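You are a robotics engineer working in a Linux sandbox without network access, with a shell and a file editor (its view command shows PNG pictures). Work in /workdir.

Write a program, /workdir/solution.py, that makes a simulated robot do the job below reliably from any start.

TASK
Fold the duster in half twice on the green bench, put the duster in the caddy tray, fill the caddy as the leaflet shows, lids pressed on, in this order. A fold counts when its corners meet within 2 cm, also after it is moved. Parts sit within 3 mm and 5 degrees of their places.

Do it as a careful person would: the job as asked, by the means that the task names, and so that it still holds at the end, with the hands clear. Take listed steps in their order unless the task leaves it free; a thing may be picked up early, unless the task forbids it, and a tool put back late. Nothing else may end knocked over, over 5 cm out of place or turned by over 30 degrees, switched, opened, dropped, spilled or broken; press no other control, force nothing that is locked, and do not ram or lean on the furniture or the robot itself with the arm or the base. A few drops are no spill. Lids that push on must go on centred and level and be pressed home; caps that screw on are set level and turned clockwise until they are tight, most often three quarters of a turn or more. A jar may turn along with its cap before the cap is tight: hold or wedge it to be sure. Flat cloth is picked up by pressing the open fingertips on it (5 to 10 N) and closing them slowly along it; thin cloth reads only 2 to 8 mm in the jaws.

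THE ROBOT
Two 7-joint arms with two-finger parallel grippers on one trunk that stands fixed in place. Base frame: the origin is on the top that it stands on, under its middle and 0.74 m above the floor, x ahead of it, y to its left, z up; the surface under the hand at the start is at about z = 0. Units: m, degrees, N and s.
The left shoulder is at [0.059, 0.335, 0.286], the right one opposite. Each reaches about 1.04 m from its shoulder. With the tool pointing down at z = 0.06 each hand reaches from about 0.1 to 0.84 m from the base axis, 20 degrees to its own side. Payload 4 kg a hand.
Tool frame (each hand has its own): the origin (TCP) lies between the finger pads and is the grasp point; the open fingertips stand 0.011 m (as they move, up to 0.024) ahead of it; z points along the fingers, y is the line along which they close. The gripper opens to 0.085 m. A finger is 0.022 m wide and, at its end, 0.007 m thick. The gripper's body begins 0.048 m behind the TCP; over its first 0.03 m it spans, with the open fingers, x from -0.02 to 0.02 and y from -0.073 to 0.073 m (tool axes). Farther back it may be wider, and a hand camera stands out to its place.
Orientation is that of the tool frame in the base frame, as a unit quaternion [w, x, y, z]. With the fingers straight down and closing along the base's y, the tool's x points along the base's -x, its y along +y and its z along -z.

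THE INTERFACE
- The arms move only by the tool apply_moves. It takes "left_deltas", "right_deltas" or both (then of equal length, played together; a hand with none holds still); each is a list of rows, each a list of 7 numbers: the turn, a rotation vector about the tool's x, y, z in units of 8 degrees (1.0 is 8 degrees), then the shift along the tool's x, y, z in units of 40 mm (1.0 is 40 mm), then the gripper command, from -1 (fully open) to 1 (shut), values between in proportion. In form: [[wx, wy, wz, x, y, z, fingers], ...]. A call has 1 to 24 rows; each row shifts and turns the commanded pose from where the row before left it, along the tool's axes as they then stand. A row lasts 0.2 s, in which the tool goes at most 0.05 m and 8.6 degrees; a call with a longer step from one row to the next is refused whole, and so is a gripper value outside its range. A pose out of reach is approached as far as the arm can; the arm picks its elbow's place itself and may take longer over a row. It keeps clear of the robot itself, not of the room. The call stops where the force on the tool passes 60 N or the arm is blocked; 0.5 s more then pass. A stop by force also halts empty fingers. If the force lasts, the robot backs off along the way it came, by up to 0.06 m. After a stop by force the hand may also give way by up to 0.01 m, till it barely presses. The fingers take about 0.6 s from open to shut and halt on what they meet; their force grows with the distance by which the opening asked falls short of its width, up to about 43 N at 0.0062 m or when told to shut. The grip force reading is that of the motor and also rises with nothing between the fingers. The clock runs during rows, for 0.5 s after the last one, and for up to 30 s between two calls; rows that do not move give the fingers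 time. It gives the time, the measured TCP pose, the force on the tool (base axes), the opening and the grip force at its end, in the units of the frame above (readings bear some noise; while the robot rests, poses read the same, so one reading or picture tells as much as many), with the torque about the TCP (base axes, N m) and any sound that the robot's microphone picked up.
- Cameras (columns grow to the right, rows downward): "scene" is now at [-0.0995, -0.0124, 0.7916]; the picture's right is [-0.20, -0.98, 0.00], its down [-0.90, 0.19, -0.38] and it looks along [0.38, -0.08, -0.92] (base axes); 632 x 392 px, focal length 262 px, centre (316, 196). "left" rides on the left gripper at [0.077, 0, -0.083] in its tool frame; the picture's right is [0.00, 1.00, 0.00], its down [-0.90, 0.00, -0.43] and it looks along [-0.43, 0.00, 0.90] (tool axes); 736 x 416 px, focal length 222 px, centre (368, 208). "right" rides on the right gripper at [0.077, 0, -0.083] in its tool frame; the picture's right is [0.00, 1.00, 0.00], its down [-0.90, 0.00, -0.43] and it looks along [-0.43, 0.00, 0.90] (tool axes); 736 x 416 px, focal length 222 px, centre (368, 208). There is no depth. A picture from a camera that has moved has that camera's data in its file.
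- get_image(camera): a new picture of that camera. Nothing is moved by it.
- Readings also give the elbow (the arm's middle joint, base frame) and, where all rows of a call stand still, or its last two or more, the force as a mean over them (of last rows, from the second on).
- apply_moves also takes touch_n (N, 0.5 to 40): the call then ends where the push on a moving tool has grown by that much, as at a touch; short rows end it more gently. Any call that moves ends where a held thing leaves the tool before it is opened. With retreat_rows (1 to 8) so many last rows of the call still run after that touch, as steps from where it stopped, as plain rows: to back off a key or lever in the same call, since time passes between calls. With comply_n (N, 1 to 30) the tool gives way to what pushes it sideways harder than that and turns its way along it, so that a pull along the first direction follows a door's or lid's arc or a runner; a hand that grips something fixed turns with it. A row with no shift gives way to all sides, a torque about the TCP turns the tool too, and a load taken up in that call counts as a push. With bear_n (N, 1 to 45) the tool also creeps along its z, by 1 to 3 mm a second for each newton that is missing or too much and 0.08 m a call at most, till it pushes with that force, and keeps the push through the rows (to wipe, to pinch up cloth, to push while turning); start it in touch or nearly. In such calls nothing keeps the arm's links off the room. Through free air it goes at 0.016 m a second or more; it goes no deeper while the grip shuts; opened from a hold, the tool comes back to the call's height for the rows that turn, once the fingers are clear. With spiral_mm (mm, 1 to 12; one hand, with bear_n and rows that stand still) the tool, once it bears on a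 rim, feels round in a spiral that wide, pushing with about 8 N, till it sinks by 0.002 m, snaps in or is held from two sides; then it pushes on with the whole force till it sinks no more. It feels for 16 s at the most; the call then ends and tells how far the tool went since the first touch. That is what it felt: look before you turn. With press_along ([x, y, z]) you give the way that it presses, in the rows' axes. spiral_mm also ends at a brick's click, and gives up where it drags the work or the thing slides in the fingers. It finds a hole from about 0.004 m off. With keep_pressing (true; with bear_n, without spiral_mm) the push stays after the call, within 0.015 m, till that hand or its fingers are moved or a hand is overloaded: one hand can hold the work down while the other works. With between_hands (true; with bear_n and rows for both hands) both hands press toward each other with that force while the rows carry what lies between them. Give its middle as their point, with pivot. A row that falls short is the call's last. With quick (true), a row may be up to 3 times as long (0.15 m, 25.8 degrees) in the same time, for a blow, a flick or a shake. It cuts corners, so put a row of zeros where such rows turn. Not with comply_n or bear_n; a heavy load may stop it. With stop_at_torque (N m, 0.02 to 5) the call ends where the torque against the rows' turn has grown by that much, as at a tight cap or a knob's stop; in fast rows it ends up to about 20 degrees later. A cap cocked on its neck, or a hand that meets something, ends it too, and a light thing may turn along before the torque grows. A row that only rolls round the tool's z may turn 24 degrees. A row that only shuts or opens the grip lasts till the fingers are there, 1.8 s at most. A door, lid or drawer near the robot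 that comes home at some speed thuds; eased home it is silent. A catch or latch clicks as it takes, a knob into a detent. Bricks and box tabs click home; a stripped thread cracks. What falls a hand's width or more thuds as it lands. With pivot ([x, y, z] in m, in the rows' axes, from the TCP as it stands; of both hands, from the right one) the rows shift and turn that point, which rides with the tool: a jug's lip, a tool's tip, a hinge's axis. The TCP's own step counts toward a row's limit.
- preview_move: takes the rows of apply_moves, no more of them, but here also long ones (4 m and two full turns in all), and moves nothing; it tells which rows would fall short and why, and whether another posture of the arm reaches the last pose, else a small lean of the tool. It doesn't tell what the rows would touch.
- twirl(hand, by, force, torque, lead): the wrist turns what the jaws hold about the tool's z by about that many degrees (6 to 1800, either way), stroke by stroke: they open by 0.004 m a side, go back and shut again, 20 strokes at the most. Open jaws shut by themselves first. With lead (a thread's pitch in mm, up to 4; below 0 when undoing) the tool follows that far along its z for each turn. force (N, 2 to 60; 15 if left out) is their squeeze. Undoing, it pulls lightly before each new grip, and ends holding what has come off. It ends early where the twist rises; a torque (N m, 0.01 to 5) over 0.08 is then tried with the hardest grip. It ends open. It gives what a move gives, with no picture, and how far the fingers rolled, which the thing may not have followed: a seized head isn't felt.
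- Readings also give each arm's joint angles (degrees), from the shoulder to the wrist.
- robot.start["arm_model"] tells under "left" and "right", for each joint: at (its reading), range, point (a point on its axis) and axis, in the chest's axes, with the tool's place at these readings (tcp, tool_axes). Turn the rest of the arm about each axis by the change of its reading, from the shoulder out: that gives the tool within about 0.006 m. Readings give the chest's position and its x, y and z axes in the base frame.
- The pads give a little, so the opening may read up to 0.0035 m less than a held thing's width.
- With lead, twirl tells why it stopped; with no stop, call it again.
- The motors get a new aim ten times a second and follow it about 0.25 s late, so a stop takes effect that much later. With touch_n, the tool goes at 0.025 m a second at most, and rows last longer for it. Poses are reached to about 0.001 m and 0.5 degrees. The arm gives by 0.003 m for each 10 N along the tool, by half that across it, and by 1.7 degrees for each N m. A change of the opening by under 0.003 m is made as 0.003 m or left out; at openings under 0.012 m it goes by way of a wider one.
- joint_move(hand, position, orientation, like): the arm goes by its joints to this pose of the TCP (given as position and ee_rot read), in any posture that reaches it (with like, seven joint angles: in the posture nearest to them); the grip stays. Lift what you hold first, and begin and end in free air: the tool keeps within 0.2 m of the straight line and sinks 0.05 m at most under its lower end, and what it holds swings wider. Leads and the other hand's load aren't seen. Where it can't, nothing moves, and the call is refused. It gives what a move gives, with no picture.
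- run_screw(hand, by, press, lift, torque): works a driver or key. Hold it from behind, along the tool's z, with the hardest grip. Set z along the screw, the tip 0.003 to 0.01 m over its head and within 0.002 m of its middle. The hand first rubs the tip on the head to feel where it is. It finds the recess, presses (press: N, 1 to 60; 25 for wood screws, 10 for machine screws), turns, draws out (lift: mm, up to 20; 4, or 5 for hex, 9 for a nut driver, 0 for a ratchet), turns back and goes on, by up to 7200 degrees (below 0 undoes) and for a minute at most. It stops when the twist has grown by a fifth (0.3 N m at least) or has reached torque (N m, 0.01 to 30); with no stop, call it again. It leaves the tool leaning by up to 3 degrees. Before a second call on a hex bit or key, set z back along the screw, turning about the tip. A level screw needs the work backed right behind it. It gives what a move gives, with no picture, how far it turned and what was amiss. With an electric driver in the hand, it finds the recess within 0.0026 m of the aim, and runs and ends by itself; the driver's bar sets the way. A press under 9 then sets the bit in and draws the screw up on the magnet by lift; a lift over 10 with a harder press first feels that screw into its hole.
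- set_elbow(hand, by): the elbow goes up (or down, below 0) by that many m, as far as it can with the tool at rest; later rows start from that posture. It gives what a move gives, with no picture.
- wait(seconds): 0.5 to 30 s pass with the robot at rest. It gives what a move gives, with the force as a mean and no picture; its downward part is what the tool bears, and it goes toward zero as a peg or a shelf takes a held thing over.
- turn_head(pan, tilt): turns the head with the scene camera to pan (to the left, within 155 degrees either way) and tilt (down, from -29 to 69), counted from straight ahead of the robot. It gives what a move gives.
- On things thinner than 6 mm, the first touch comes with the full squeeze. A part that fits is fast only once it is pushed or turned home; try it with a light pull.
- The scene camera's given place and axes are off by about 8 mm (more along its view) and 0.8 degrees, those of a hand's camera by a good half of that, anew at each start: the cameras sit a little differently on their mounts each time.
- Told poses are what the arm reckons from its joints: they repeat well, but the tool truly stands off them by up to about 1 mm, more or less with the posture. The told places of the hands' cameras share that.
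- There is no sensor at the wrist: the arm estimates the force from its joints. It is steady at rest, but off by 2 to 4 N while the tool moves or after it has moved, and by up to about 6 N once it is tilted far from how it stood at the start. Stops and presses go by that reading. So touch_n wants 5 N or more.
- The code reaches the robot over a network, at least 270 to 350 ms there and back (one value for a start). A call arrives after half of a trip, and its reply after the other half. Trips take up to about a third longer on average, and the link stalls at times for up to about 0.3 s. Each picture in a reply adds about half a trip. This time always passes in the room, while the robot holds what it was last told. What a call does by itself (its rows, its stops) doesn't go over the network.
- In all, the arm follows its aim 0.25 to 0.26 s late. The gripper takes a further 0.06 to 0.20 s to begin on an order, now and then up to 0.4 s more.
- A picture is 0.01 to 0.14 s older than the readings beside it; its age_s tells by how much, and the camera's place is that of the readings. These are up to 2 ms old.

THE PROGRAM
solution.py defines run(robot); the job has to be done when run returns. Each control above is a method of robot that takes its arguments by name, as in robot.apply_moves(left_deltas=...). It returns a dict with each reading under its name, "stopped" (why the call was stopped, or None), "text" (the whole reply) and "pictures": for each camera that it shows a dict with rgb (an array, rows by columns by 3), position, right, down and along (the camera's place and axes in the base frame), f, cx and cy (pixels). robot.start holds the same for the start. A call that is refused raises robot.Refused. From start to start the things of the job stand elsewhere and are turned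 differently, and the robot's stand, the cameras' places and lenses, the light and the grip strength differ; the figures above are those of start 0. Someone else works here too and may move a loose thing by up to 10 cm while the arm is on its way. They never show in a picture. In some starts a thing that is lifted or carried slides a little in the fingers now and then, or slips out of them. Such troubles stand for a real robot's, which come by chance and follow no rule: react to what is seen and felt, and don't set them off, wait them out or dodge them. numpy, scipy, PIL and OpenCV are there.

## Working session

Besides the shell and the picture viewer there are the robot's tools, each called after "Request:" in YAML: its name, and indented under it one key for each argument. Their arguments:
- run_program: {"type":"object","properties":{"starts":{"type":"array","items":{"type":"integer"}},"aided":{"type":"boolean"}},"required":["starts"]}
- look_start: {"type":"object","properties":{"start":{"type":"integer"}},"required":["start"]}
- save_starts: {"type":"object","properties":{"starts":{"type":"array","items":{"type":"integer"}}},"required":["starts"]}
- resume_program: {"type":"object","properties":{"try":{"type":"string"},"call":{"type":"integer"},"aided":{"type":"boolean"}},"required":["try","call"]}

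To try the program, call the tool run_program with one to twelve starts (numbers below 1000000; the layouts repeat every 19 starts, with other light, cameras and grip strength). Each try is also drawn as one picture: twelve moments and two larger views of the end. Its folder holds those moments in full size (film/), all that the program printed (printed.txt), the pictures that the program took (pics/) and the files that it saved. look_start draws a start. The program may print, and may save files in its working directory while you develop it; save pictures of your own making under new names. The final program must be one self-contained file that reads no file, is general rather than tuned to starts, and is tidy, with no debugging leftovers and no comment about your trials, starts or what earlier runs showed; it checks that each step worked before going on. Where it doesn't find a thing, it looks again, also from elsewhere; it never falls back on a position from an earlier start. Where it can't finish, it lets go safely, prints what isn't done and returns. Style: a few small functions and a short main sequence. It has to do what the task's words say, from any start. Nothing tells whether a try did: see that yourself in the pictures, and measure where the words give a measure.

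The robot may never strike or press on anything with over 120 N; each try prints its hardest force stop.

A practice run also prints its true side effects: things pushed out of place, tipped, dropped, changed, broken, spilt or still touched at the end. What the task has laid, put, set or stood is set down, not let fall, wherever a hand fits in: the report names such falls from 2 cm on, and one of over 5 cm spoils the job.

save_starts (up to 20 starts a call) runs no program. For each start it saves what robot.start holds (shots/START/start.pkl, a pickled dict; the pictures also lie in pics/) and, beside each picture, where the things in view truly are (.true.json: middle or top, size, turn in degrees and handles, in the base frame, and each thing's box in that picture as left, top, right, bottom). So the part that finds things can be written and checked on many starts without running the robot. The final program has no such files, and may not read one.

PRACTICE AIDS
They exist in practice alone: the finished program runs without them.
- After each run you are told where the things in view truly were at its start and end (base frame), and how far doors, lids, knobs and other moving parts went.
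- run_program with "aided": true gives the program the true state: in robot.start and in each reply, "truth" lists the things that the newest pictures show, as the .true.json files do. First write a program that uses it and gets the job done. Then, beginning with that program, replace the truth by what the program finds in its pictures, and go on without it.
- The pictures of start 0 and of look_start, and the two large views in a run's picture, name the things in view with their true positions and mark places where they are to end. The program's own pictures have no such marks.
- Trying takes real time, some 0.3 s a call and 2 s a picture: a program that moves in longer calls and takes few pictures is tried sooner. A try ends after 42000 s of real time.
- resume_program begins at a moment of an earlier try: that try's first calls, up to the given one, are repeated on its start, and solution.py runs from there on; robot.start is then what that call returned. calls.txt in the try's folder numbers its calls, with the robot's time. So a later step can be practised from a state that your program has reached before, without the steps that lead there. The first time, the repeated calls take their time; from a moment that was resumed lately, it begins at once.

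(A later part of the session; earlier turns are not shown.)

Request:
run_program:
  starts: [38,39,41,44,45,46,47,48,49,51,54,56]
  aided: true

```text
start 38: the program ran to its end; ended at 996 s after 457 calls; force stops 0; side effects: none; picture: runs/029_start38/film.png
truly, at the start (base frame, m): duster middle [0.365, 0.42, 0.017], its own corners [[0.29, 0.347, 0.012], [0.268, 0.432, 0.014], [0.429, 0.43, 0.001], [0.409, 0.327, 0.001]], 25% lying open; green bench top [0.375, -0.085, 0.0], turned 90.0 degrees; caddy tray top [0.415, -0.028, 0.018], turned 90.0 degrees; small oil bottle middle [0.147, -0.386, 0.015], turned -90.0 degrees; small cleaner bottle middle [0.269, -0.431, 0.015], turned 180.0 degrees; small cream bottle middle [0.278, -0.203, 0.053], turned 119.0 degrees; polish tin middle [0.195, 0.052, 0.022], turned -177.0 degrees; polish tin middle [0.272, -0.048, 0.026], turned 83.0 degrees; shine brush middle [0.187, -0.301, 0.023], turned 127.0 degrees; polish knob middle [0.357, -0.447, 0.014], turned -37.0 degrees; polish lid middle [0.466, -0.357, 0.017], turned 21.0 degrees; polish lid middle [0.201, -0.122, 0.016], turned -10.0 degrees; care caddy middle [0.415, -0.107, 0.026], turned -90.0 degrees; caddy board middle [0.365, -0.155, 0.006], turned -90.0 degrees; caddy leaflet middle [0.664, -0.065, 0.133], turned -93.0 degrees
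truly, at the end (base frame, m): duster middle [0.423, -0.021, 0.021], its own corners [[0.363, 0.056, 0.025], [0.369, 0.059, 0.019], [0.358, 0.057, 0.021], [0.358, 0.056, 0.023]], 27% lying open; green bench top [0.375, -0.085, 0.0], turned 90.0 degrees; caddy tray top [0.415, -0.028, 0.018], turned 90.0 degrees; small oil bottle middle [0.485, -0.161, 0.059], turned -141.0 degrees; small cleaner bottle middle [0.485, -0.209, 0.059], turned -151.0 degrees; small cream bottle middle [0.486, -0.258, 0.059], turned 156.0 degrees; polish tin middle [0.419, -0.17, 0.032], turned -146.0 degrees; polish tin middle [0.419, -0.249, 0.032], turned 85.0 degrees; shine brush middle [0.349, -0.183, 0.034], turned 90.0 degrees; polish knob middle [0.35, -0.258, 0.041], turned 81.0 degrees; polish lid middle [0.419, -0.17, 0.042], turned 30.0 degrees; polish lid middle [0.419, -0.249, 0.042], turned -8.0 degrees; caddy board middle [0.365, -0.155, 0.006], turned -90.0 degrees; care caddy middle [0.415, -0.107, 0.026], turned -90.0 degrees; leather coin purse middle [0.405, 0.596, 0.008], turned -4.0 degrees; balm tin middle [0.275, 0.596, 0.008], turned -85.0 degrees
truly, parts that move: brown mailer right inner wall turns from 90 (shut) to 0 (open) degrees: 0 at the start, 0 to 0 on the way, 0 at the end; brown mailer right wall top turns from 90 (shut) to 0 (open) degrees: 0 at the start, 0 to 0 on the way, 0 at the end; brown mailer right outer wall turns from 90 (shut) to 0 (open) degrees: -0 at the start, -0 to -0 on the way, -0 at the end; brown mailer right lid wing turns from 90 (shut) to 0 (open) degrees: 0 at the start, 0 to 0 on the way, 0 at the end
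cleaner bottle: stopped in row 23 (right hand): the held thing left the tool; the commanded pose is now the measured one; trying again
The duster lies folded in the tray and the caddy is filled.

start 39: the program ran to its end; ended at 539 s after 300 calls; force stops 0; side effects: none; picture: runs/029_start39/film.png
truly, at the start (base frame, m): duster middle [0.391, 0.361, 0.022], its own corners [[0.322, 0.299, 0.005], [0.308, 0.387, 0.001], [0.439, 0.337, 0.025], [0.438, 0.268, 0.001]], 20% lying open; green bench top [0.325, -0.135, 0.0], turned 90.0 degrees; caddy tray top [0.365, -0.078, 0.018], turned 90.0 degrees; small oil bottle middle [0.414, -0.489, 0.015], turned 2.0 degrees; small cleaner bottle middle [0.264, -0.383, 0.053], turned -104.0 degrees; small cream bottle middle [0.31, -0.395, 0.053], turned -90.0 degrees; polish tin middle [0.184, 0.043, 0.021], turned -31.0 degrees; polish tin middle [0.175, -0.051, 0.026], turned -46.0 degrees; shine brush middle [0.185, -0.407, 0.028], turned -102.0 degrees; polish knob middle [0.26, -0.432, 0.035], turned 76.0 degrees; polish lid middle [0.192, -0.315, 0.017], turned -172.0 degrees; polish lid middle [0.178, -0.169, 0.017], turned -65.0 degrees; care caddy middle [0.365, -0.157, 0.026], turned -90.0 degrees; caddy board middle [0.315, -0.205, 0.006], turned -90.0 degrees; caddy leaflet middle [0.593, -0.259, 0.133], turned -90.0 degrees
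truly, at the end (base frame, m): duster middle [0.624, 0.314, 0.004], its own corners [[0.536, 0.356, 0.001], [0.53, 0.335, 0.001], [0.522, 0.324, 0.001], [0.523, 0.321, 0.004]], 29% lying open; green bench top [0.325, -0.135, 0.0], turned 90.0 degrees; caddy tray top [0.365, -0.078, 0.018], turned 90.0 degrees; small oil bottle middle [0.414, -0.489, 0.015], turned 2.0 degrees; small cleaner bottle middle [0.264, -0.383, 0.053], turned -104.0 degrees; small cream bottle middle [0.31, -0.395, 0.053], turned -90.0 degrees; polish tin middle [0.184, 0.043, 0.021], turned -31.0 degrees; polish tin middle [0.175, -0.051, 0.026], turned -46.0 degrees; shine brush middle [0.185, -0.407, 0.028], turned -102.0 degrees; polish knob middle [0.26, -0.432, 0.035], turned 76.0 degrees; polish lid middle [0.192, -0.315, 0.017], turned -172.0 degrees; polish lid middle [0.178, -0.169, 0.017], turned -65.0 degrees; care caddy middle [0.365, -0.157, 0.026], turned -90.0 degrees; caddy board middle [0.315, -0.205, 0.006], turned -90.0 degrees; caddy leaflet middle [0.593, -0.259, 0.133], turned -90.0 degrees; leather coin purse middle [0.355, 0.546, 0.008], turned -4.0 degrees
truly, parts that move: brown mailer right inner wall turns from 90 (shut) to 0 (open) degrees: 0 at the start, 0 to 0 on the way, 0 at the end; brown mailer right lid wing turns from 90 (shut) to 0 (open) degrees: 0 at the start, 0 to 0 on the way, 0 at the end; brown mailer right outer wall turns from 90 (shut) to 0 (open) degrees: -0 at the start, -0 to -0 on the way, -0 at the end; brown mailer right wall top turns from 90 (shut) to 0 (open) degrees: 0 at the start, 0 to 0 on the way, 0 at the end; brown mailer right front ear turns from 90 (shut) to 0 (open) degrees: -0 at the start, -0 to -0 on the way, -0 at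 the end
duster: the left arm has no clear way to [0.57 0.35 0.25]; trying again
duster: the left arm has no clear way to [0.57 0.35 0.25]; trying again
duster: the left arm has no clear way to [0.57 0.35 0.25]; trying again
duster: the left arm has no clear way to [0.57 0.35 0.25]; trying again
duster: the left arm has no clear way to [0.57 0.35 0.25]; trying again
duster: the left arm has no clear way to [0.57 0.35 0.25]; trying again
duster: the left arm has no clear way to [0.57 0.35 0.25]; trying again
duster: the left arm has no clear way to [0.57 0.35 0.25]; trying again
duster: the left arm has no clear way to [0.57 0.35 0.25]; trying again
duster: the left arm has no clear way to [0.57 0.35 0.25]; trying again
duster: the left arm has no clear way to [0.57 0.35 0.25]; trying again
duster: the left arm has no clear way to [0.57 0.35 0.25]; trying again
duster: the left arm has no clear way to [0.57 0.35 0.25]; trying again
duster: the left arm has no clear way to [0.57 0.35 0.25]; trying again
duster: the left arm has no clear way to [0.57 0.35 0.25]; trying again
duster: the left arm has no clear way to [0.57 0.35 0.25]; trying again
duster: the left arm has no clear way to [0.57 0.35 0.25]; trying again
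duster: the left arm has no clear way to [0.57 0.35 0.25]; trying again
duster: the left arm has no clear way to [0.57 0.35 0.25]; trying again
duster: the left arm has no clear way to [0.57 0.35 0.25]; trying again
duster: the left arm has no clear way to [0.57 0.35 0.25]; trying again
duster: the left arm has no clear way to [0.57 0.35 0.25]; trying again
duster: the left arm has no clear way to [0.57 0.35 0.25]; trying again
duster: the left arm has no clear way to [0.57 0.35 0.25]; trying again
Not done: fold the duster and put it in the tray, fill the caddy (the duster is not folded and in the tray).

start 41: the program ran to its end; ended at 716 s after 353 calls; force stops 0; side effects: none; picture: runs/029_start41/film.png
truly, at the start (base frame, m): duster middle [0.337, 0.361, 0.019], its own corners [[0.265, 0.293, 0.001], [0.25, 0.381, 0.011], [0.421, 0.375, 0.001], [0.403, 0.288, 0.001]], 23% lying open; green bench top [0.325, -0.135, 0.0], turned 90.0 degrees; caddy tray top [0.365, -0.078, 0.018], turned 90.0 degrees; small oil bottle middle [0.47, -0.489, 0.015], turned 2.0 degrees; small cleaner bottle middle [0.212, -0.481, 0.015], turned 0.0 degrees; small cream bottle middle [0.443, -0.368, 0.053], turned 72.0 degrees; polish tin middle [0.2, -0.01, 0.026], turned -90.0 degrees; polish tin middle [0.171, -0.096, 0.026], turned 12.0 degrees; shine brush middle [0.178, -0.351, 0.028], turned -77.0 degrees; polish knob middle [0.381, -0.396, 0.035], turned -117.0 degrees; polish lid middle [0.2, -0.267, 0.017], turned 90.0 degrees; polish lid middle [0.166, -0.17, 0.017], turned 173.0 degrees; care caddy middle [0.365, -0.157, 0.026], turned -90.0 degrees; caddy leaflet middle [0.616, -0.127, 0.133], turned -89.0 degrees; caddy board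 middle [0.315, -0.205, 0.006], turned -90.0 degrees
truly, at the end (base frame, m): duster middle [0.323, 0.307, 0.016], its own corners [[0.334, 0.226, 0.004], [0.31, 0.322, 0.001], [0.341, 0.4, 0.001], [0.361, 0.352, 0.015]], 23% lying open; green bench top [0.325, -0.135, 0.0], turned 90.0 degrees; caddy tray top [0.365, -0.078, 0.018], turned 90.0 degrees; small oil bottle middle [0.47, -0.489, 0.015], turned 2.0 degrees; small cleaner bottle middle [0.212, -0.481, 0.015], turned 0.0 degrees; polish tin middle [0.2, -0.01, 0.026], turned -90.0 degrees; polish tin middle [0.171, -0.096, 0.026], turned 12.0 degrees; shine brush middle [0.178, -0.351, 0.028], turned -77.0 degrees; polish lid middle [0.2, -0.267, 0.017], turned 90.0 degrees; polish lid middle [0.166, -0.17, 0.017], turned 173.0 degrees; leather coin purse middle [0.355, 0.546, 0.008], turned -4.0 degrees; balm tin middle [0.225, 0.546, 0.008], turned -85.0 degrees; brown mailer right inner wall middle [0.227, 0.642, 0.002], turned to 0.0 degrees (shut 90.0, open 0.0); brown mailer right wall top middle [0.227, 0.681, 0.002], turned to 0.0 degrees (shut 90.0, open 0.0); care caddy middle [0.365, -0.157, 0.026], turned -90.0 degrees; brown mailer right outer wall middle [0.227, 0.721, 0.002], turned to -0.0 degrees (shut 90.0, open 0.0)
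truly, parts that move: brown mailer right inner wall turns from 90 (shut) to 0 (open) degrees: 0 at the start, 0 to 0 on the way, 0 at the end; brown mailer right wall top turns from 90 (shut) to 0 (open) degrees: 0 at the start, 0 to 0 on the way, 0 at the end; brown mailer right back ear turns from 90 (shut) to 0 (open) degrees: 0 at the start, 0 to 0 on the way, 0 at the end; brown mailer right outer wall turns from 90 (shut) to 0 (open) degrees: -0 at the start, -0 to -0 on the way, -0 at the end
duster: right hand out of reach, approached as far as the arm can: row 7 (row 7: joint 6, 7 at its end (1 is at the shoulder); short by 0.018 m and 0.0 degrees); trying again
duster: the right arm has no clear way to [ 0.32 -0.17  0.2 ]; trying again
duster: the right arm has no clear way to [ 0.32 -0.17  0.2 ]; trying again
duster: the right arm has no clear way to [ 0.32 -0.17  0.2 ]; trying again
duster: the right arm has no clear way to [ 0.32 -0.17  0.2 ]; trying again
duster: the right arm has no clear way to [ 0.32 -0.17  0.2 ]; trying again
duster: the right arm has no clear way to [ 0.32 -0.17  0.2 ]; trying again
duster: the right arm has no clear way to [ 0.32 -0.17  0.2 ]; trying again
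duster: the right arm has no clear way to [ 0.32 -0.17  0.2 ]; trying again
duster: the right arm has no clear way to [ 0.32 -0.17  0.2 ]; trying again
duster: the right arm has no clear way to [ 0.32 -0.17  0.2 ]; trying again
duster: the right arm has no clear way to [ 0.32 -0.17  0.2 ]; trying again
duster: the right arm has no clear way to [ 0.32 -0.17  0.2 ]; trying again
duster: the right arm has no clear way to [ 0.32 -0.17  0.2 ]; trying again
duster: the right arm has no clear way to [ 0.32 -0.17  0.2 ]; trying again
duster: the right arm has no clear way to [ 0.32 -0.17  0.2 ]; trying again
duster: the right arm has no clear way to [ 0.32 -0.17  0.2 ]; trying again
duster: the right arm has no clear way to [ 0.32 -0.17  0.2 ]; trying again
duster: the right arm has no clear way to [ 0.32 -0.17  0.2 ]; trying again
Not done: fold the duster and put it in the tray, fill the caddy (the duster is not folded and in the tray).

start 44: the program ran to its end; ended at 981 s after 515 calls; force stops 0; side effects: none; picture: runs/029_start44/film.png
truly, at the start (base frame, m): duster middle [0.351, 0.312, 0.018], its own corners [[0.27, 0.253, 0.003], [0.262, 0.338, 0.017], [0.457, 0.339, 0.001], [0.426, 0.236, 0.001]], 25% lying open; green bench top [0.375, -0.185, 0.0], turned 90.0 degrees; caddy tray top [0.415, -0.128, 0.018], turned 90.0 degrees; small oil bottle middle [0.218, -0.531, 0.015], turned 0.0 degrees; small cleaner bottle middle [0.213, -0.439, 0.053], turned -131.0 degrees; small cream bottle middle [0.378, -0.417, 0.053], turned -77.0 degrees; polish tin middle [0.216, -0.031, 0.026], turned -172.0 degrees; polish tin middle [0.275, -0.105, 0.026], turned -167.0 degrees; shine brush middle [0.443, -0.52, 0.014], turned 6.0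 degrees; polish knob middle [0.312, -0.48, 0.035], turned 154.0 degrees; polish lid middle [0.24, -0.338, 0.017], turned 67.0 degrees; polish lid middle [0.2, -0.24, 0.015], turned 103.0 degrees; caddy leaflet middle [0.652, -0.183, 0.133], turned -89.0 degrees; care caddy middle [0.415, -0.207, 0.026], turned -90.0 degrees; caddy board middle [0.365, -0.255, 0.006], turned -90.0 degrees
truly, at the end (base frame, m): duster middle [0.406, 0.133, 0.006], its own corners [[0.287, 0.006, 0.001], [0.432, 0.263, 0.001], [0.45, 0.27, 0.001], [0.427, 0.074, 0.001]], 49% lying open; green bench top [0.375, -0.185, 0.0], turned 90.0 degrees; caddy tray top [0.415, -0.128, 0.018], turned 90.0 degrees; small oil bottle middle [0.218, -0.531, 0.015], turned 0.0 degrees; small cleaner bottle middle [0.213, -0.439, 0.053], turned -131.0 degrees; small cream bottle middle [0.378, -0.417, 0.053], turned -77.0 degrees; polish tin middle [0.216, -0.031, 0.026], turned -172.0 degrees; polish tin middle [0.275, -0.105, 0.026], turned -167.0 degrees; shine brush middle [0.443, -0.52, 0.014], turned 6.0 degrees; polish knob middle [0.312, -0.48, 0.035], turned 154.0 degrees; polish lid middle [0.24, -0.338, 0.017], turned 67.0 degrees; polish lid middle [0.2, -0.24, 0.015], turned 103.0 degrees; care caddy middle [0.415, -0.207, 0.026], turned -90.0 degrees; caddy board middle [0.365, -0.255, 0.006], turned -90.0 degrees; caddy leaflet middle [0.652, -0.183, 0.133], turned -89.0 degrees
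truly, parts that move: brown mailer right inner wall turns from 90 (shut) to 0 (open) degrees: 0 at the start, 0 to 0 on the way, 0 at the end; brown mailer right wall top turns from 90 (shut) to 0 (open) degrees: 0 at the start, 0 to 0 on the way, 0 at the end; brown mailer right outer wall turns from 90 (shut) to 0 (open) degrees: -0 at the start, -0 to -0 on the way, -0 at the end; brown mailer right front ear turns from 90 (shut) to 0 (open) degrees: -0 at the start, -0 to -0 on the way, -0 at the end; brown mailer right lid wing turns from 90 (shut) to 0 (open) degrees: 0 at the start, 0 to 0 on the way, 0 at the end
duster: the fingers hold only one layer of the duster; trying again
Not done: fold the duster and put it in the tray, fill the caddy (the duster is not folded and in the tray).

start 45: the program ran to its end; ended at 781 s after 357 calls; force stops 0; side effects: none; picture: runs/029_start45/film.png
truly, at the start (base frame, m): duster middle [0.412, 0.358, 0.016], its own corners [[0.336, 0.304, 0.001], [0.322, 0.392, 0.011], [0.485, 0.348, 0.001], [0.445, 0.264, 0.001]], 25% lying open; green bench top [0.375, -0.085, 0.0], turned 90.0 degrees; caddy tray top [0.415, -0.028, 0.018], turned 90.0 degrees; small oil bottle middle [0.386, -0.407, 0.041], turned -50.0 degrees; small cleaner bottle middle [0.522, -0.345, 0.053], turned -94.0 degrees; small cream bottle middle [0.328, -0.431, 0.015], turned 0.0 degrees; polish tin middle [0.231, 0.093, 0.021], turned -31.0 degrees; polish tin middle [0.213, -0.015, 0.026], turned -40.0 degrees; shine brush middle [0.209, -0.311, 0.028], turned 47.0 degrees; polish knob middle [0.218, -0.386, 0.035], turned -31.0 degrees; polish lid middle [0.25, -0.217, 0.017], turned 90.0 degrees; polish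 lid middle [0.25, -0.131, 0.017], turned 90.0 degrees; care caddy middle [0.415, -0.107, 0.026], turned -90.0 degrees; caddy leaflet middle [0.648, -0.082, 0.133], turned -92.0 degrees; caddy board middle [0.365, -0.155, 0.006], turned -90.0 degrees
truly, at the end (base frame, m): duster middle [0.423, -0.017, 0.021], its own corners [[0.362, 0.06, 0.024], [0.371, 0.064, 0.019], [0.361, 0.062, 0.02], [0.36, 0.059, 0.022]], 27% lying open; green bench top [0.375, -0.085, 0.0], turned 90.0 degrees; caddy tray top [0.415, -0.028, 0.018], turned 90.0 degrees; small oil bottle middle [0.485, -0.162, 0.059], turned -51.0 degrees; small cleaner bottle middle [0.485, -0.21, 0.059], turned -53.0 degrees; small cream bottle middle [0.486, -0.258, 0.059], turned -27.0 degrees; polish tin middle [0.418, -0.17, 0.032], turned -33.0 degrees; polish tin middle [0.419, -0.248, 0.032], turned -29.0 degrees; shine brush middle [0.35, -0.184, 0.034], turned 90.0 degrees; polish knob middle [0.349, -0.258, 0.041], turned -41.0 degrees; polish lid middle [0.418, -0.17, 0.042], turned 98.0 degrees; polish lid middle [0.419, -0.248, 0.042], turned 92.0 degrees; caddy board middle [0.365, -0.155, 0.006], turned -90.0 degrees; care caddy middle [0.415, -0.107, 0.026], turned -90.0 degrees; leather coin purse middle [0.405, 0.596, 0.008], turned -4.0 degrees; caddy leaflet middle [0.648, -0.082, 0.133], turned -92.0 degrees
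truly, parts that move: brown mailer right inner wall turns from 90 (shut) to 0 (open) degrees: 0 at the start, 0 to 0 on the way, 0 at the end; brown mailer right front ear turns from 90 (shut) to 0 (open) degrees: -0 at the start, -0 to -0 on the way, -0 at the end; brown mailer right wall top turns from 90 (shut) to 0 (open) degrees: 0 at the start, 0 to 0 on the way, 0 at the end
The duster lies folded in the tray and the caddy is filled.

start 46: the program ran to its end; ended at 1028 s after 537 calls; force stops 0; side effects: none; picture: runs/029_start46/film.png
truly, at the start (base frame, m): duster middle [0.329, 0.331, 0.017], its own corners [[0.239, 0.271, 0.006], [0.24, 0.351, 0.009], [0.41, 0.35, 0.001], [0.349, 0.234, 0.001]], 25% lying open; green bench top [0.375, -0.185, 0.0], turned 90.0 degrees; caddy tray top [0.415, -0.128, 0.018], turned 90.0 degrees; small oil bottle middle [0.452, -0.418, 0.053], turned -179.0 degrees; small cleaner bottle middle [0.504, -0.44, 0.053], turned -78.0 degrees; small cream bottle middle [0.314, -0.532, 0.015], turned -176.0 degrees; polish tin middle [0.256, -0.041, 0.026], turned -117.0 degrees; polish tin middle [0.25, -0.145, 0.026], turned -90.0 degrees; shine brush middle [0.165, -0.433, 0.014], turned 77.0 degrees; polish knob middle [0.373, -0.43, 0.035], turned 89.0 degrees; polish lid middle [0.221, -0.317, 0.017], turned -162.0 degrees; polish lid middle [0.214, -0.237, 0.017], turned 175.0 degrees; care caddy middle [0.415, -0.207, 0.026], turned -90.0 degrees; caddy board middle [0.365, -0.255, 0.006], turned -90.0 degrees; caddy leaflet middle [0.675, -0.189, 0.133], turned -91.0 degrees
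truly, at the end (base frame, m): duster middle [0.514, 0.213, 0.004], its own corners [[0.664, 0.249, 0.003], [0.646, 0.287, 0.01], [0.42, 0.298, 0.001], [0.382, 0.264, 0.011]], 53% lying open; green bench top [0.375, -0.185, 0.0], turned 90.0 degrees; caddy tray top [0.415, -0.128, 0.018], turned 90.0 degrees; small oil bottle middle [0.452, -0.418, 0.053], turned -179.0 degrees; small cleaner bottle middle [0.504, -0.44, 0.053], turned -78.0 degrees; small cream bottle middle [0.314, -0.532, 0.015], turned -176.0 degrees; polish tin middle [0.256, -0.041, 0.026], turned -117.0 degrees; polish tin middle [0.25, -0.145, 0.026], turned -90.0 degrees; shine brush middle [0.165, -0.433, 0.014], turned 77.0 degrees; polish knob middle [0.373, -0.43, 0.035], turned 89.0 degrees; polish lid middle [0.221, -0.317, 0.017], turned -162.0 degrees; polish lid middle [0.214, -0.237, 0.017], turned 175.0 degrees; care caddy middle [0.415, -0.207, 0.026], turned -90.0 degrees; caddy board middle [0.365, -0.255, 0.006], turned -90.0 degrees; caddy leaflet middle [0.675, -0.189, 0.133], turned -91.0 degrees
truly, parts that move: brown mailer right inner wall turns from 90 (shut) to 0 (open) degrees: 0 at the start, 0 to 0 on the way, 0 at the end; brown mailer right wall top turns from 90 (shut) to 0 (open) degrees: 0 at the start, 0 to 0 on the way, 0 at the end; brown mailer right lid wing turns from 90 (shut) to 0 (open) degrees: 0 at the start, 0 to 0 on the way, 0 at the end
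Not done: fold the duster and put it in the tray, fill the caddy (the duster is not folded and in the tray).

start 47: the program ran to its end; ended at 613 s after 340 calls; force stops 0; side effects: none; picture: runs/029_start47/film.png
truly, at the start (base frame, m): duster middle [0.386, 0.369, 0.02], its own corners [[0.314, 0.285, 0.023], [0.292, 0.362, 0.003], [0.452, 0.376, 0.001], [0.446, 0.29, 0.001]], 22% lying open; green bench top [0.325, -0.135, 0.0], turned 90.0 degrees; caddy tray top [0.365, -0.078, 0.018], turned 90.0 degrees; small oil bottle middle [0.375, -0.395, 0.053], turned -90.0 degrees; small cleaner bottle middle [0.304, -0.398, 0.053], turned 67.0 degrees; small cream bottle middle [0.253, -0.502, 0.015], turned 0.0 degrees; polish tin middle [0.163, 0.011, 0.026], turned -155.0 degrees; polish tin middle [0.192, -0.105, 0.026], turned 150.0 degrees; polish knob middle [0.451, -0.387, 0.035], turned 124.0 degrees; polish lid middle [0.2, -0.267, 0.017], turned 90.0 degrees; polish lid middle [0.2, -0.181, 0.017], turned 90.0 degrees; caddy leaflet middle [0.613, -0.191, 0.133], turned -88.0 degrees; care caddy middle [0.365, -0.157, 0.026], turned -90.0 degrees; caddy board middle [0.315, -0.205, 0.006], turned -90.0 degrees
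truly, at the end (base frame, m): duster middle [0.601, 0.325, 0.007], its own corners [[0.519, 0.36, 0.001], [0.553, 0.319, 0.001], [0.516, 0.355, 0.001], [0.514, 0.352, 0.002]], 25% lying open; green bench top [0.325, -0.135, 0.0], turned 90.0 degrees; caddy tray top [0.365, -0.078, 0.018], turned 90.0 degrees; small oil bottle middle [0.375, -0.395, 0.053], turned -90.0 degrees; small cleaner bottle middle [0.304, -0.398, 0.053], turned 67.0 degrees; small cream bottle middle [0.253, -0.502, 0.015], turned 0.0 degrees; polish tin middle [0.163, 0.011, 0.026], turned -155.0 degrees; polish tin middle [0.192, -0.105, 0.026], turned 150.0 degrees; shine brush middle [0.139, -0.432, 0.024], turned -153.0 degrees; polish knob middle [0.451, -0.387, 0.035], turned 124.0 degrees; polish lid middle [0.2, -0.267, 0.017], turned 90.0 degrees; polish lid middle [0.2, -0.181, 0.017], turned 90.0 degrees; care caddy middle [0.365, -0.157, 0.026], turned -90.0 degrees; caddy board middle [0.315, -0.205, 0.006], turned -90.0 degrees; caddy leaflet middle [0.613, -0.191, 0.133], turned -88.0 degrees; leather coin purse middle [0.355, 0.546, 0.008], turned -4.0 degrees
truly, parts that move: brown mailer right inner wall turns from 90 (shut) to 0 (open) degrees: 0 at the start, 0 to 0 on the way, 0 at the end; brown mailer right wall top turns from 90 (shut) to 0 (open) degrees: 0 at the start, 0 to 0 on the way, 0 at the end; brown mailer right outer wall turns from 90 (shut) to 0 (open) degrees: -0 at the start, -0 to -0 on the way, -0 at the end; brown mailer right lid wing turns from 90 (shut) to 0 (open) degrees: 0 at the start, 0 to 0 on the way, 0 at the end
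duster: the left arm has no clear way to [0.57 0.34 0.25]; trying again
duster: the left arm has no clear way to [0.57 0.34 0.25]; trying again
duster: the left arm has no clear way to [0.57 0.34 0.25]; trying again
duster: the left arm has no clear way to [0.57 0.34 0.25]; trying again
duster: the left arm has no clear way to [0.57 0.34 0.25]; trying again
duster: the left arm has no clear way to [0.57 0.34 0.25]; trying again
duster: the left arm has no clear way to [0.57 0.34 0.25]; trying again
duster: the left arm has no clear way to [0.57 0.34 0.25]; trying again
duster: the left arm has no clear way to [0.57 0.34 0.25]; trying again
duster: the left arm has no clear way to [0.57 0.34 0.25]; trying again
duster: the left arm has no clear way to [0.57 0.34 0.25]; trying again
duster: the left arm has no clear way to [0.57 0.34 0.25]; trying again
duster: the left arm has no clear way to [0.57 0.34 0.25]; trying again
duster: the left arm has no clear way to [0.57 0.34 0.25]; trying again
duster: the left arm has no clear way to [0.57 0.34 0.25]; trying again
duster: the left arm has no clear way to [0.57 0.34 0.25]; trying again
duster: the left arm has no clear way to [0.57 0.34 0.25]; trying again
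duster: the left arm has no clear way to [0.57 0.34 0.25]; trying again
duster: the left arm has no clear way to [0.57 0.34 0.25]; trying again
duster: the left arm has no clear way to [0.57 0.34 0.25]; trying again
duster: the left arm has no clear way to [0.57 0.34 0.25]; trying again
Not done: fold the duster and put it in the tray, fill the caddy (the duster is not folded and in the tray).

start 48: the program ran to its end; ended at 908 s after 445 calls; force stops 0; side effects: none; picture: runs/029_start48/film.png
truly, at the start (base frame, m): duster middle [0.441, 0.405, 0.019], its own corners [[0.345, 0.358, 0.005], [0.352, 0.431, 0.021], [0.513, 0.407, 0.001], [0.47, 0.313, 0.001]], 22% lying open; green bench top [0.375, -0.085, 0.0], turned 90.0 degrees; caddy tray top [0.415, -0.028, 0.018], turned 90.0 degrees; small oil bottle middle [0.475, -0.448, 0.015], turned -1.0 degrees; small cleaner bottle middle [0.471, -0.32, 0.053], turned -169.0 degrees; small cream bottle middle [0.401, -0.351, 0.053], turned 106.0 degrees; polish tin middle [0.228, 0.046, 0.026], turned 33.0 degrees; polish tin middle [0.195, -0.053, 0.022], turned -79.0 degrees; shine brush middle [0.222, -0.296, 0.028], turned 14.0 degrees; polish knob middle [0.265, -0.365, 0.035], turned 45.0 degrees; polish lid middle [0.199, -0.215, 0.015], turned -52.0 degrees; polish lid middle [0.208, -0.129, 0.017], turned -83.0 degrees; caddy leaflet middle [0.66, -0.137, 0.133], turned -85.0 degrees; care caddy middle [0.415, -0.107, 0.026], turned -90.0 degrees; caddy board middle [0.365, -0.155, 0.006], turned -90.0 degrees
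truly, at the end (base frame, m): duster middle [0.414, -0.03, 0.022], its own corners [[0.348, 0.035, 0.023], [0.35, 0.046, 0.019], [0.33, 0.033, 0.023], [0.332, 0.028, 0.026]], 28% lying open; green bench top [0.375, -0.085, 0.0], turned 90.0 degrees; caddy tray top [0.415, -0.028, 0.018], turned 90.0 degrees; small oil bottle middle [0.485, -0.162, 0.059], turned 165.0 degrees; small cleaner bottle middle [0.486, -0.21, 0.059], turned -172.0 degrees; small cream bottle middle [0.485, -0.258, 0.059], turned 123.0 degrees; polish tin middle [0.418, -0.17, 0.032], turned 77.0 degrees; polish tin middle [0.418, -0.248, 0.032], turned -77.0 degrees; shine brush middle [0.349, -0.185, 0.034], turned 90.0 degrees; polish knob middle [0.35, -0.259, 0.041], turned 58.0 degrees; polish lid middle [0.418, -0.17, 0.042], turned -48.0 degrees; polish lid middle [0.418, -0.248, 0.042], turned -77.0 degrees; caddy board middle [0.365, -0.155, 0.006], turned -90.0 degrees; care caddy middle [0.415, -0.107, 0.026], turned -90.0 degrees; leather coin purse middle [0.405, 0.596, 0.008], turned -4.0 degrees; caddy leaflet middle [0.66, -0.137, 0.133], turned -85.0 degrees
truly, parts that move: brown mailer right inner wall turns from 90 (shut) to 0 (open) degrees: 0 at the start, 0 to 0 on the way, 0 at the end; brown mailer right wall top turns from 90 (shut) to 0 (open) degrees: 0 at the start, 0 to 0 on the way, 0 at the end
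duster: the fingers hold only one layer of the duster; trying again
The duster lies folded in the tray and the caddy is filled.

start 49: the program ran to its end; ended at 652 s after 348 calls; force stops 0; side effects: none; picture: runs/029_start49/film.png
truly, at the start (base frame, m): duster middle [0.379, 0.326, 0.018], its own corners [[0.305, 0.291, 0.001], [0.297, 0.374, 0.004], [0.428, 0.318, 0.001], [0.387, 0.228, 0.001]], 25% lying open; green bench top [0.325, -0.135, 0.0], turned 90.0 degrees; caddy tray top [0.365, -0.078, 0.018], turned 90.0 degrees; small oil bottle middle [0.445, -0.492, 0.015], turned -1.0 degrees; small cleaner bottle middle [0.375, -0.374, 0.053], turned 85.0 degrees; small cream bottle middle [0.338, -0.421, 0.053], turned -10.0 degrees; polish tin middle [0.2, -0.01, 0.026], turned -90.0 degrees; polish tin middle [0.2, -0.095, 0.026], turned -90.0 degrees; shine brush middle [0.157, -0.412, 0.028], turned 84.0 degrees; polish knob middle [0.271, -0.419, 0.035], turned 89.0 degrees; polish lid middle [0.188, -0.288, 0.017], turned -101.0 degrees; polish lid middle [0.171, -0.174, 0.017], turned 169.0 degrees; caddy leaflet middle [0.609, -0.124, 0.133], turned -85.0 degrees; care caddy middle [0.365, -0.157, 0.026], turned -90.0 degrees; caddy board middle [0.315, -0.205, 0.006], turned -90.0 degrees
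truly, at the end (base frame, m): duster middle [0.606, 0.333, 0.008], its own corners [[0.522, 0.388, 0.007], [0.605, 0.31, 0.001], [0.523, 0.359, 0.001], [0.524, 0.38, 0.011]], 25% lying open; green bench top [0.325, -0.135, 0.0], turned 90.0 degrees; caddy tray top [0.365, -0.078, 0.018], turned 90.0 degrees; small oil bottle middle [0.445, -0.492, 0.015], turned -1.0 degrees; small cleaner bottle middle [0.375, -0.374, 0.053], turned 85.0 degrees; small cream bottle middle [0.338, -0.421, 0.053], turned -10.0 degrees; polish tin middle [0.2, -0.01, 0.026], turned -90.0 degrees; polish tin middle [0.2, -0.095, 0.026], turned -90.0 degrees; shine brush middle [0.157, -0.412, 0.028], turned 84.0 degrees; polish knob middle [0.271, -0.419, 0.035], turned 89.0 degrees; polish lid middle [0.188, -0.288, 0.017], turned -101.0 degrees; polish lid middle [0.171, -0.174, 0.017], turned 169.0 degrees; care caddy middle [0.365, -0.157, 0.026], turned -90.0 degrees; caddy board middle [0.315, -0.205, 0.006], turned -90.0 degrees; caddy leaflet middle [0.609, -0.124, 0.133], turned -85.0 degrees; leather coin purse middle [0.355, 0.546, 0.008], turned -4.0 degrees
truly, parts that move: brown mailer right inner wall turns from 90 (shut) to 0 (open) degrees: 0 at the start, 0 to 0 on the way, 0 at the end; brown mailer right wall top turns from 90 (shut) to 0 (open) degrees: 0 at the start, 0 to 0 on the way, 0 at the end; brown mailer right outer wall turns from 90 (shut) to 0 (open) degrees: -0 at the start, -0 to -0 on the way, -0 at the end; brown mailer right front ear turns from 90 (shut) to 0 (open) degrees: -0 at the start, -0 to -0 on the way, -0 at the end
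duster: the left arm has no clear way to [0.58 0.34 0.25]; trying again
duster: the left arm has no clear way to [0.58 0.34 0.25]; trying again
duster: the left arm has no clear way to [0.58 0.34 0.25]; trying again
duster: the left arm has no clear way to [0.58 0.34 0.25]; trying again
duster: the left arm has no clear way to [0.58 0.34 0.25]; trying again
duster: the left arm has no clear way to [0.58 0.34 0.25]; trying again
duster: the left arm has no clear way to [0.58 0.34 0.25]; trying again
duster: the left arm has no clear way to [0.58 0.34 0.25]; trying again
duster: the left arm has no clear way to [0.58 0.34 0.25]; trying again
duster: the left arm has no clear way to [0.58 0.34 0.25]; trying again
duster: the left arm has no clear way to [0.58 0.34 0.25]; trying again
duster: the left arm has no clear way to [0.58 0.34 0.25]; trying again
duster: the left arm has no clear way to [0.58 0.34 0.25]; trying again
duster: the left arm has no clear way to [0.58 0.34 0.25]; trying again
duster: the left arm has no clear way to [0.58 0.34 0.25]; trying again
duster: the left arm has no clear way to [0.58 0.34 0.25]; trying again
duster: the left arm has no clear way to [0.58 0.34 0.25]; trying again
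duster: the left arm has no clear way to [0.58 0.34 0.25]; trying again
duster: the left arm has no clear way to [0.58 0.34 0.25]; trying again
duster: the left arm has no clear way to [0.58 0.34 0.25]; trying again
Not done: fold the duster and put it in the tray, fill the caddy (the duster is not folded and in the tray).

start 51: the program ran to its end; ended at 1072 s after 549 calls; force stops 0; side effects: none; picture: runs/029_start51/film.png
truly, at the start (base frame, m): duster middle [0.453, 0.41, 0.02], its own corners [[0.364, 0.356, 0.011], [0.371, 0.443, 0.003], [0.518, 0.391, 0.001], [0.481, 0.317, 0.001]], 21% lying open; green bench top [0.375, -0.085, 0.0], turned 90.0 degrees; caddy tray top [0.415, -0.028, 0.018], turned 90.0 degrees; small oil bottle middle [0.475, -0.372, 0.053], turned 134.0 degrees; small cleaner bottle middle [0.365, -0.335, 0.053], turned 68.0 degrees; small cream bottle middle [0.164, -0.337, 0.015], turned 89.0 degrees; polish tin middle [0.271, 0.028, 0.026], turned -87.0 degrees; polish tin middle [0.195, 0.014, 0.022], turned -17.0 degrees; shine brush middle [0.276, -0.332, 0.028], turned 4.0 degrees; polish knob middle [0.318, -0.459, 0.014], turned 170.0 degrees; polish lid middle [0.25, -0.217, 0.017], turned 90.0 degrees; polish lid middle [0.215, -0.116, 0.017], turned -87.0 degrees; care caddy middle [0.415, -0.107, 0.026], turned -90.0 degrees; caddy board middle [0.365, -0.155, 0.006], turned -90.0 degrees; caddy leaflet middle [0.65, -0.174, 0.133], turned -89.0 degrees
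truly, at the end (base frame, m): duster middle [0.544, 0.375, 0.008], its own corners [[0.617, 0.333, 0.001], [0.366, 0.429, 0.01], [0.533, 0.193, 0.002], [0.559, 0.435, 0.001]], 51% lying open; green bench top [0.375, -0.085, 0.0], turned 90.0 degrees; caddy tray top [0.415, -0.028, 0.018], turned 90.0 degrees; small oil bottle middle [0.475, -0.372, 0.053], turned 134.0 degrees; small cleaner bottle middle [0.365, -0.335, 0.053], turned 68.0 degrees; small cream bottle middle [0.164, -0.337, 0.015], turned 89.0 degrees; polish tin middle [0.271, 0.028, 0.026], turned -87.0 degrees; polish tin middle [0.194, 0.014, 0.022], turned -17.0 degrees; shine brush middle [0.276, -0.332, 0.028], turned 4.0 degrees; polish knob middle [0.318, -0.459, 0.014], turned 170.0 degrees; polish lid middle [0.25, -0.217, 0.017], turned 90.0 degrees; polish lid middle [0.215, -0.116, 0.017], turned -87.0 degrees; care caddy middle [0.415, -0.107, 0.026], turned -90.0 degrees; caddy board middle [0.365, -0.155, 0.006], turned -90.0 degrees; caddy leaflet middle [0.65, -0.174, 0.133], turned -89.0 degrees; leather coin purse middle [0.405, 0.596, 0.008], turned -4.0 degrees
truly, parts that move: brown mailer right inner wall turns from 90 (shut) to 0 (open) degrees: 0 at the start, 0 to 0 on the way, 0 at the end; brown mailer right wall top turns from 90 (shut) to 0 (open) degrees: 0 at the start, 0 to 0 on the way, 0 at the end; brown mailer right outer wall turns from 90 (shut) to 0 (open) degrees: -0 at the start, -0 to -0 on the way, -0 at the end; brown mailer right front ear turns from 90 (shut) to 0 (open) degrees: -0 at the start, -0 to -0 on the way, -0 at the end; brown mailer right lid wing turns from 90 (shut) to 0 (open) degrees: 0 at the start, 0 to 0 on the way, 0 at the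 end
Not done: fold the duster and put it in the tray, fill the caddy (the duster is not folded and in the tray).

start 54: the program ran to its end; ended at 1208 s after 575 calls; force stops 0; side effects: none; picture: runs/029_start54/film.png
truly, at the start (base frame, m): duster middle [0.372, 0.397, 0.021], its own corners [[0.32, 0.367, 0.001], [0.292, 0.436, 0.003], [0.402, 0.367, 0.029], [0.413, 0.305, 0.001]], 20% lying open; green bench top [0.375, -0.085, 0.0], turned 90.0 degrees; caddy tray top [0.415, -0.028, 0.018], turned 90.0 degrees; small oil bottle middle [0.309, -0.325, 0.053], turned 101.0 degrees; small cleaner bottle middle [0.486, -0.442, 0.015], turned -179.0 degrees; small cream bottle middle [0.36, -0.345, 0.053], turned -90.0 degrees; polish tin middle [0.196, 0.053, 0.023], turned 125.0 degrees; polish tin middle [0.25, -0.045, 0.026], turned -90.0 degrees; shine brush middle [0.206, -0.399, 0.025], turned 26.0 degrees; polish knob middle [0.363, -0.439, 0.014], turned -10.0 degrees; polish lid middle [0.25, -0.217, 0.017], turned 90.0 degrees; polish lid middle [0.226, -0.139, 0.017], turned -116.0 degrees; care caddy middle [0.415, -0.107, 0.026], turned -90.0 degrees; caddy board middle [0.365, -0.155, 0.006], turned -90.0 degrees; caddy leaflet middle [0.663, -0.096, 0.133], turned -87.0 degrees
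truly, at the end (base frame, m): duster middle [0.421, -0.025, 0.022], its own corners [[0.352, 0.044, 0.023], [0.362, 0.054, 0.019], [0.351, 0.046, 0.019], [0.35, 0.044, 0.021]], 27% lying open; green bench top [0.375, -0.085, 0.0], turned 90.0 degrees; caddy tray top [0.416, -0.028, 0.018], turned 90.0 degrees; small oil bottle middle [0.486, -0.163, 0.059], turned -141.0 degrees; small cleaner bottle middle [0.486, -0.211, 0.059], turned 156.0 degrees; small cream bottle middle [0.487, -0.258, 0.059], turned -83.0 degrees; polish tin middle [0.419, -0.17, 0.032], turned 107.0 degrees; polish tin middle [0.419, -0.25, 0.032], turned -94.0 degrees; shine brush middle [0.35, -0.184, 0.034], turned 90.0 degrees; polish knob middle [0.351, -0.259, 0.041], turned 61.0 degrees; polish lid middle [0.419, -0.17, 0.042], turned 93.0 degrees; polish lid middle [0.419, -0.25, 0.042], turned -123.0 degrees; caddy board middle [0.365, -0.155, 0.006], turned -90.0 degrees; care caddy middle [0.416, -0.107, 0.026], turned -90.0 degrees; leather coin purse middle [0.405, 0.596, 0.008], turned -4.0 degrees; balm tin middle [0.275, 0.596, 0.008], turned -85.0 degrees
truly, parts that move: brown mailer right inner wall turns from 90 (shut) to 0 (open) degrees: 0 at the start, 0 to 0 on the way, 0 at the end; brown mailer right wall top turns from 90 (shut) to 0 (open) degrees: 0 at the start, 0 to 0 on the way, 0 at the end; brown mailer right lid wing turns from 90 (shut) to 0 (open) degrees: 0 at the start, 0 to 0 on the way, 0 at the end
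oil bottle: stopped in row 12 (right hand): the held thing left the tool; the commanded pose is now the measured one; trying again
cream bottle: stopped in row 5 (right hand): the held thing left the tool; the commanded pose is now the measured one; trying again
The duster lies folded in the tray and the caddy is filled.

start 56: the program ran to its end; ended at 1227 s after 577 calls; force stops 0; side effects: none; picture: runs/029_start56/film.png
truly, at the start (base frame, m): duster middle [0.341, 0.354, 0.02], its own corners [[0.29, 0.325, 0.001], [0.259, 0.388, 0.008], [0.353, 0.327, 0.05], [0.395, 0.26, 0.001]], 20% lying open; green bench top [0.375, -0.135, 0.0], turned 90.0 degrees; caddy tray top [0.415, -0.078, 0.018], turned 90.0 degrees; small oil bottle middle [0.391, -0.481, 0.015], turned 0.0 degrees; small cleaner bottle middle [0.509, -0.429, 0.053], turned -2.0 degrees; small cream bottle middle [0.413, -0.37, 0.053], turned 23.0 degrees; polish tin middle [0.219, -0.016, 0.026], turned 172.0 degrees; polish tin middle [0.211, -0.095, 0.026], turned 57.0 degrees; shine brush middle [0.2, -0.347, 0.027], turned -177.0 degrees; polish knob middle [0.297, -0.395, 0.035], turned -90.0 degrees; polish lid middle [0.25, -0.267, 0.017], turned 90.0 degrees; polish lid middle [0.207, -0.188, 0.017], turned 166.0 degrees; care caddy middle [0.415, -0.157, 0.026], turned -90.0 degrees; caddy board middle [0.365, -0.205, 0.006], turned -90.0 degrees; caddy leaflet middle [0.671, -0.203, 0.133], turned -87.0 degrees
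truly, at the end (base frame, m): duster middle [0.532, 0.328, 0.005], its own corners [[0.609, 0.456, 0.001], [0.621, 0.437, 0.001], [0.451, 0.204, 0.001], [0.423, 0.266, 0.001]], 38% lying open; green bench top [0.375, -0.135, 0.0], turned 90.0 degrees; caddy tray top [0.415, -0.078, 0.018], turned 90.0 degrees; small oil bottle middle [0.391, -0.481, 0.015], turned 0.0 degrees; small cleaner bottle middle [0.509, -0.429, 0.053], turned -2.0 degrees; small cream bottle middle [0.413, -0.37, 0.053], turned 23.0 degrees; polish tin middle [0.219, -0.016, 0.026], turned 172.0 degrees; polish tin middle [0.211, -0.095, 0.026], turned 57.0 degrees; shine brush middle [0.2, -0.347, 0.027], turned -177.0 degrees; polish knob middle [0.297, -0.395, 0.035], turned -90.0 degrees; polish lid middle [0.25, -0.267, 0.017], turned 90.0 degrees; polish lid middle [0.207, -0.188, 0.017], turned 166.0 degrees; care caddy middle [0.415, -0.157, 0.026], turned -90.0 degrees; caddy board middle [0.365, -0.205, 0.006], turned -90.0 degrees; caddy leaflet middle [0.671, -0.203, 0.133], turned -87.0 degrees; leather coin purse middle [0.405, 0.546, 0.008], turned -4.0 degrees
truly, parts that move: brown mailer right inner wall turns from 90 (shut) to 0 (open) degrees: 0 at the start, 0 to 0 on the way, 0 at the end; brown mailer right wall top turns from 90 (shut) to 0 (open) degrees: 0 at the start, 0 to 0 on the way, 0 at the end; brown mailer right lid wing turns from 90 (shut) to 0 (open) degrees: 0 at the start, 0 to 0 on the way, 0 at the end
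Not done: fold the duster and put it in the tray, fill the caddy (the duster is not folded and in the tray).
```

```bash
cd /workdir; cat > dev/cl.sh <<'E'
#!/bin/bash
# cl.sh run start [n] : compact cloth log
dev/lg.sh $1 $2 220 | awk '/^VIEW/{on=1} /^  caddy \[/{if(on) exit} on' | grep -vE "agree|leans|^  shut|slid" | sed -E 's/ t [0-9]+ / /; s/^ +//; s/0\.00/./g; s/L None //; s/ open 0?/ o/' | uniq | head -${3:-30} | cut -c1-${4:-170}
E
chmod +x dev/cl.sh; for s in 39 47 49; do echo "== $s"; dev/cl.sh 029 $s 22; done
```

```text
== 39
VIEW 33 [395,513] [23,188,215,149] bl [1,3,43,15] w 17 hem 44 o.2 3h3 2-96 1-4
drag [439,427] [650,350]
VIEW 48 [486,442] [177,248,175,334] bl [18,26,12,48] w 20 hem 29 o.48 0h4 3h1 1h2
pinched 59 [.23,.47] [[-34,-137,1],[-13,30,1],[141,-133,1],[216,-158,1]]
hung 0.150 0.244 -1 62 [.23,.21] [[21,-271,252],[-11,20,256],[-12,17,47],[53,-263,47]]
VIEW 72 [441,452] [283,247,294,251] bl [4,2,2,3] w 5 hem 6 o.84 off [29,37,2,3] z[1,1,1,2]
pinched 83 [.23,.23] [[-39,-282,1],[-46,14,1],[127,40,1],[157,-256,2]]
hung 86 [.23,.23] [[-194,-192,33],[12,20,35],[15,21,28],[-188,-194,28]]
laid 88 [.23,.23] [[-286,-101,3],[-75,110,3],[-75,110,1],[-284,-101,1]]
VIEW 96 L 2 [383,441] [149,294,146,291] bl [2,4,3,1] w 3 hem 4 o.52 GAP [2,3] z[3,3,1,1]
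pinched 114 [.57,.52] [[-108,-71,3],[79,109,3],[79,110,1],[-108,-77,1]]
hung 117 [.52,.52] [[7,40,58],[11,16,30],[6,16,24],[-4,17,25]]
laid 119 [.52,.52] [[-106,49,1],[-121,30,1],[-135,26,1],[-136,26,3]]
VIEW 128 [321,323] [170,163,144,153] bl [7,29,2,4] w 21 hem 22 o.28 GAP 37 [[29,22,1],[14,4,1],[0,0,1],[-1,0,3]]
drag [390,241] [650,350]
VIEW 143 [547,344] [161,146,149,162] bl [22,4,3,3] w 18 hem 24 o.29 GAP 37 [[3,35,1],[4,14,1],[0,0,1],[2,-2,4]]
drag [541,447] [650,560]
TROUBLE the left arm has no clear way to [0.57 0.35 0.25]
END the duster is not folded and in the tray
== 47
VIEW 33 [391,524] [213,135,77,164] bl [46,16,11,9] w 21 hem 31 o.22 3h3
drag [445,451] [650,350]
VIEW 48 [491,445] [175,210,215,318] bl [17,29,7,41] w 22 hem 29 o.49 0h3 3h3 1h2
pinched 59 [.21,.21] [[-6,-149,1],[-22,23,1],[116,-95,1],[234,-157,1]]
hung 0.150 0.244 -1 62 [.21,.21] [[23,-268,253],[-19,21,261],[-12,24,47],[48,-261,48]]
VIEW 72 [441,452] [283,261,293,247] bl [3,5,2,3] w 12 hem 5 o.86 off [26,17,1,2] z[2,1,3,1]
pinched 83 [.23,.21] [[-49,-277,1],[-129,1,2],[129,36,3],[150,-261,1]]
hung 86 [.23,.21] [[-191,-196,35],[8,21,34],[16,18,28],[-190,-194,26]]
laid 88 [.23,.21] [[-287,-100,2],[-76,107,4],[-74,110,1],[-286,-98,1]]
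VIEW 99 L 2 [381,441] [148,297,147,293] bl [3,4,5,1] w 3 hem 6 o.51 GAP [5,3] z[2,4,1,1]
pinched 117 [.57,.32] [[-109,-78,2],[79,106,4],[82,109,1],[-108,-76,1]]
hung 120 [.53,.32] [[-4,15,32],[9,15,30],[2,14,24],[-3,15,24]]
laid 122 [.53,.27] [[-132,29,5],[-120,26,1],[-135,22,2],[-136,26,4]]
VIEW 131 L 4 [317,317] [150,154,147,152] bl [4,3,3,3] w 1 hem 7 o.26 GAP 17 [[2,7,5],[15,4,1],[0,0,2],[-2,4,4]]
laid 143 [.61] [[-102,149,24],[-92,151,19],[-105,147,21],[-106,148,23]]
VIEW 152 L 4 [376,88] [152,156,146,150] bl [2,7,8,5] w 4 hem 10 o.26 GAP 15 [[3,2,24],[13,4,19],[0,0,21],[-1,1,23]]
VIEW 168 [425,525] [99,155,100,150] bl [10,8,7,2] w 4 hem 3 o.18 GAP 62 [[-7,25,1],[33,-22,1],[0,0,1],[1,4,1]]
drag [501,487] [650,350]
VIEW 183 [430,514] [108,166,112,143] bl [3,9,4,3] w 4 hem 3 o.19 GAP 65 [[-8,26,1],[33,-24,1],[0,0,1],[1,5,1]]
drag [511,472] [650,350]
VIEW 198 L 4 [577,396] [132,155,141,145] bl [6,2,8,4] w 3 hem 8 o.25 GAP 50 [[1,-6,5],[29,-41,1],[0,0,1],[-2,-2,2]]
drag [633,483] [650,560]
== 49
VIEW 30 [387,479] [165,213,117,120] bl [2,42,9,12] w 22 hem 38 o.25 0-16 3h2 2-80
drag [386,387] [650,350]
VIEW 44 [490,428] [195,254,168,276] bl [10,19,33,1] w 27 hem 14 o.54 0h2 3-54 1h2
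pinched 57 [.32,.4] [[41,-167,1],[-27,17,1],[156,-58,1],[261,-130,1]]
hung 0.150 0.244 -1 60 [.27,.25] [[21,-271,257],[-7,18,254],[-38,12,52],[37,-262,55]]
VIEW 70 [437,452] [282,252,294,253] bl [0,3,2,4] w 2 hem 4 o.84 off [32,45,2,0] z[6,1,1,1]
pinched 81 [.27,.2] [[-51,-278,2],[-53,10,1],[128,39,1],[155,-256,1]]
hung 84 [.2,.2] [[-191,-193,35],[9,21,34],[11,25,29],[-188,-192,24]]
laid 86 [.2,.2] [[-284,-103,10],[-77,109,3],[-75,111,1],[-282,-100,2]]
VIEW 97 L 2 [383,441] [149,297,147,290] bl [1,5,3,1] w 2 hem 6 o.51 GAP [4,9] z[10,3,1,2]
pinched 116 [.53,.47] [[-107,-82,9],[75,108,3],[77,111,1],[-106,-78,2]]
hung 119 [.53,.47] [[-8,23,33],[12,14,30],[13,19,27],[-2,19,28]]
laid 121 [.53,.47] [[-131,27,15],[-121,27,1],[-133,28,1],[-134,26,5]]
VIEW 130 L 4 [318,317] [146,153,148,151] bl [3,3,4,3] w 1 hem 7 o.27 GAP 18 [[1,-1,15],[12,-1,1],[0,0,1],[-1,-2,5]]
laid 142 [.47] [[-106,145,31],[-99,150,19],[-110,148,20],[-109,146,23]]
VIEW 151 L 4 [375,87] [153,156,148,151] bl [2,6,6,4] w 3 hem 10 o.27 GAP 15 [[4,-3,31],[11,2,19],[0,0,20],[0,-2,23]]
VIEW 167 [418,528] [108,143,115,151] bl [9,5,9,3] w 4 hem 5 o.18 2-33 1-76
drag [491,481] [650,350]
VIEW 182 [571,406] [126,160,137,142] bl [4,7,18,2] w 3 hem 8 o.23 2-78 1-87
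drag [627,487] [650,560]
VIEW 199 L 4 [604,492] [131,153,141,143] bl [6,3,20,1] w 4 hem 8 o.24 GAP 108 [[-23,69,2],[55,-6,1],[0,0,1],[-3,38,1]]
drag [681,435] [650,350]
```

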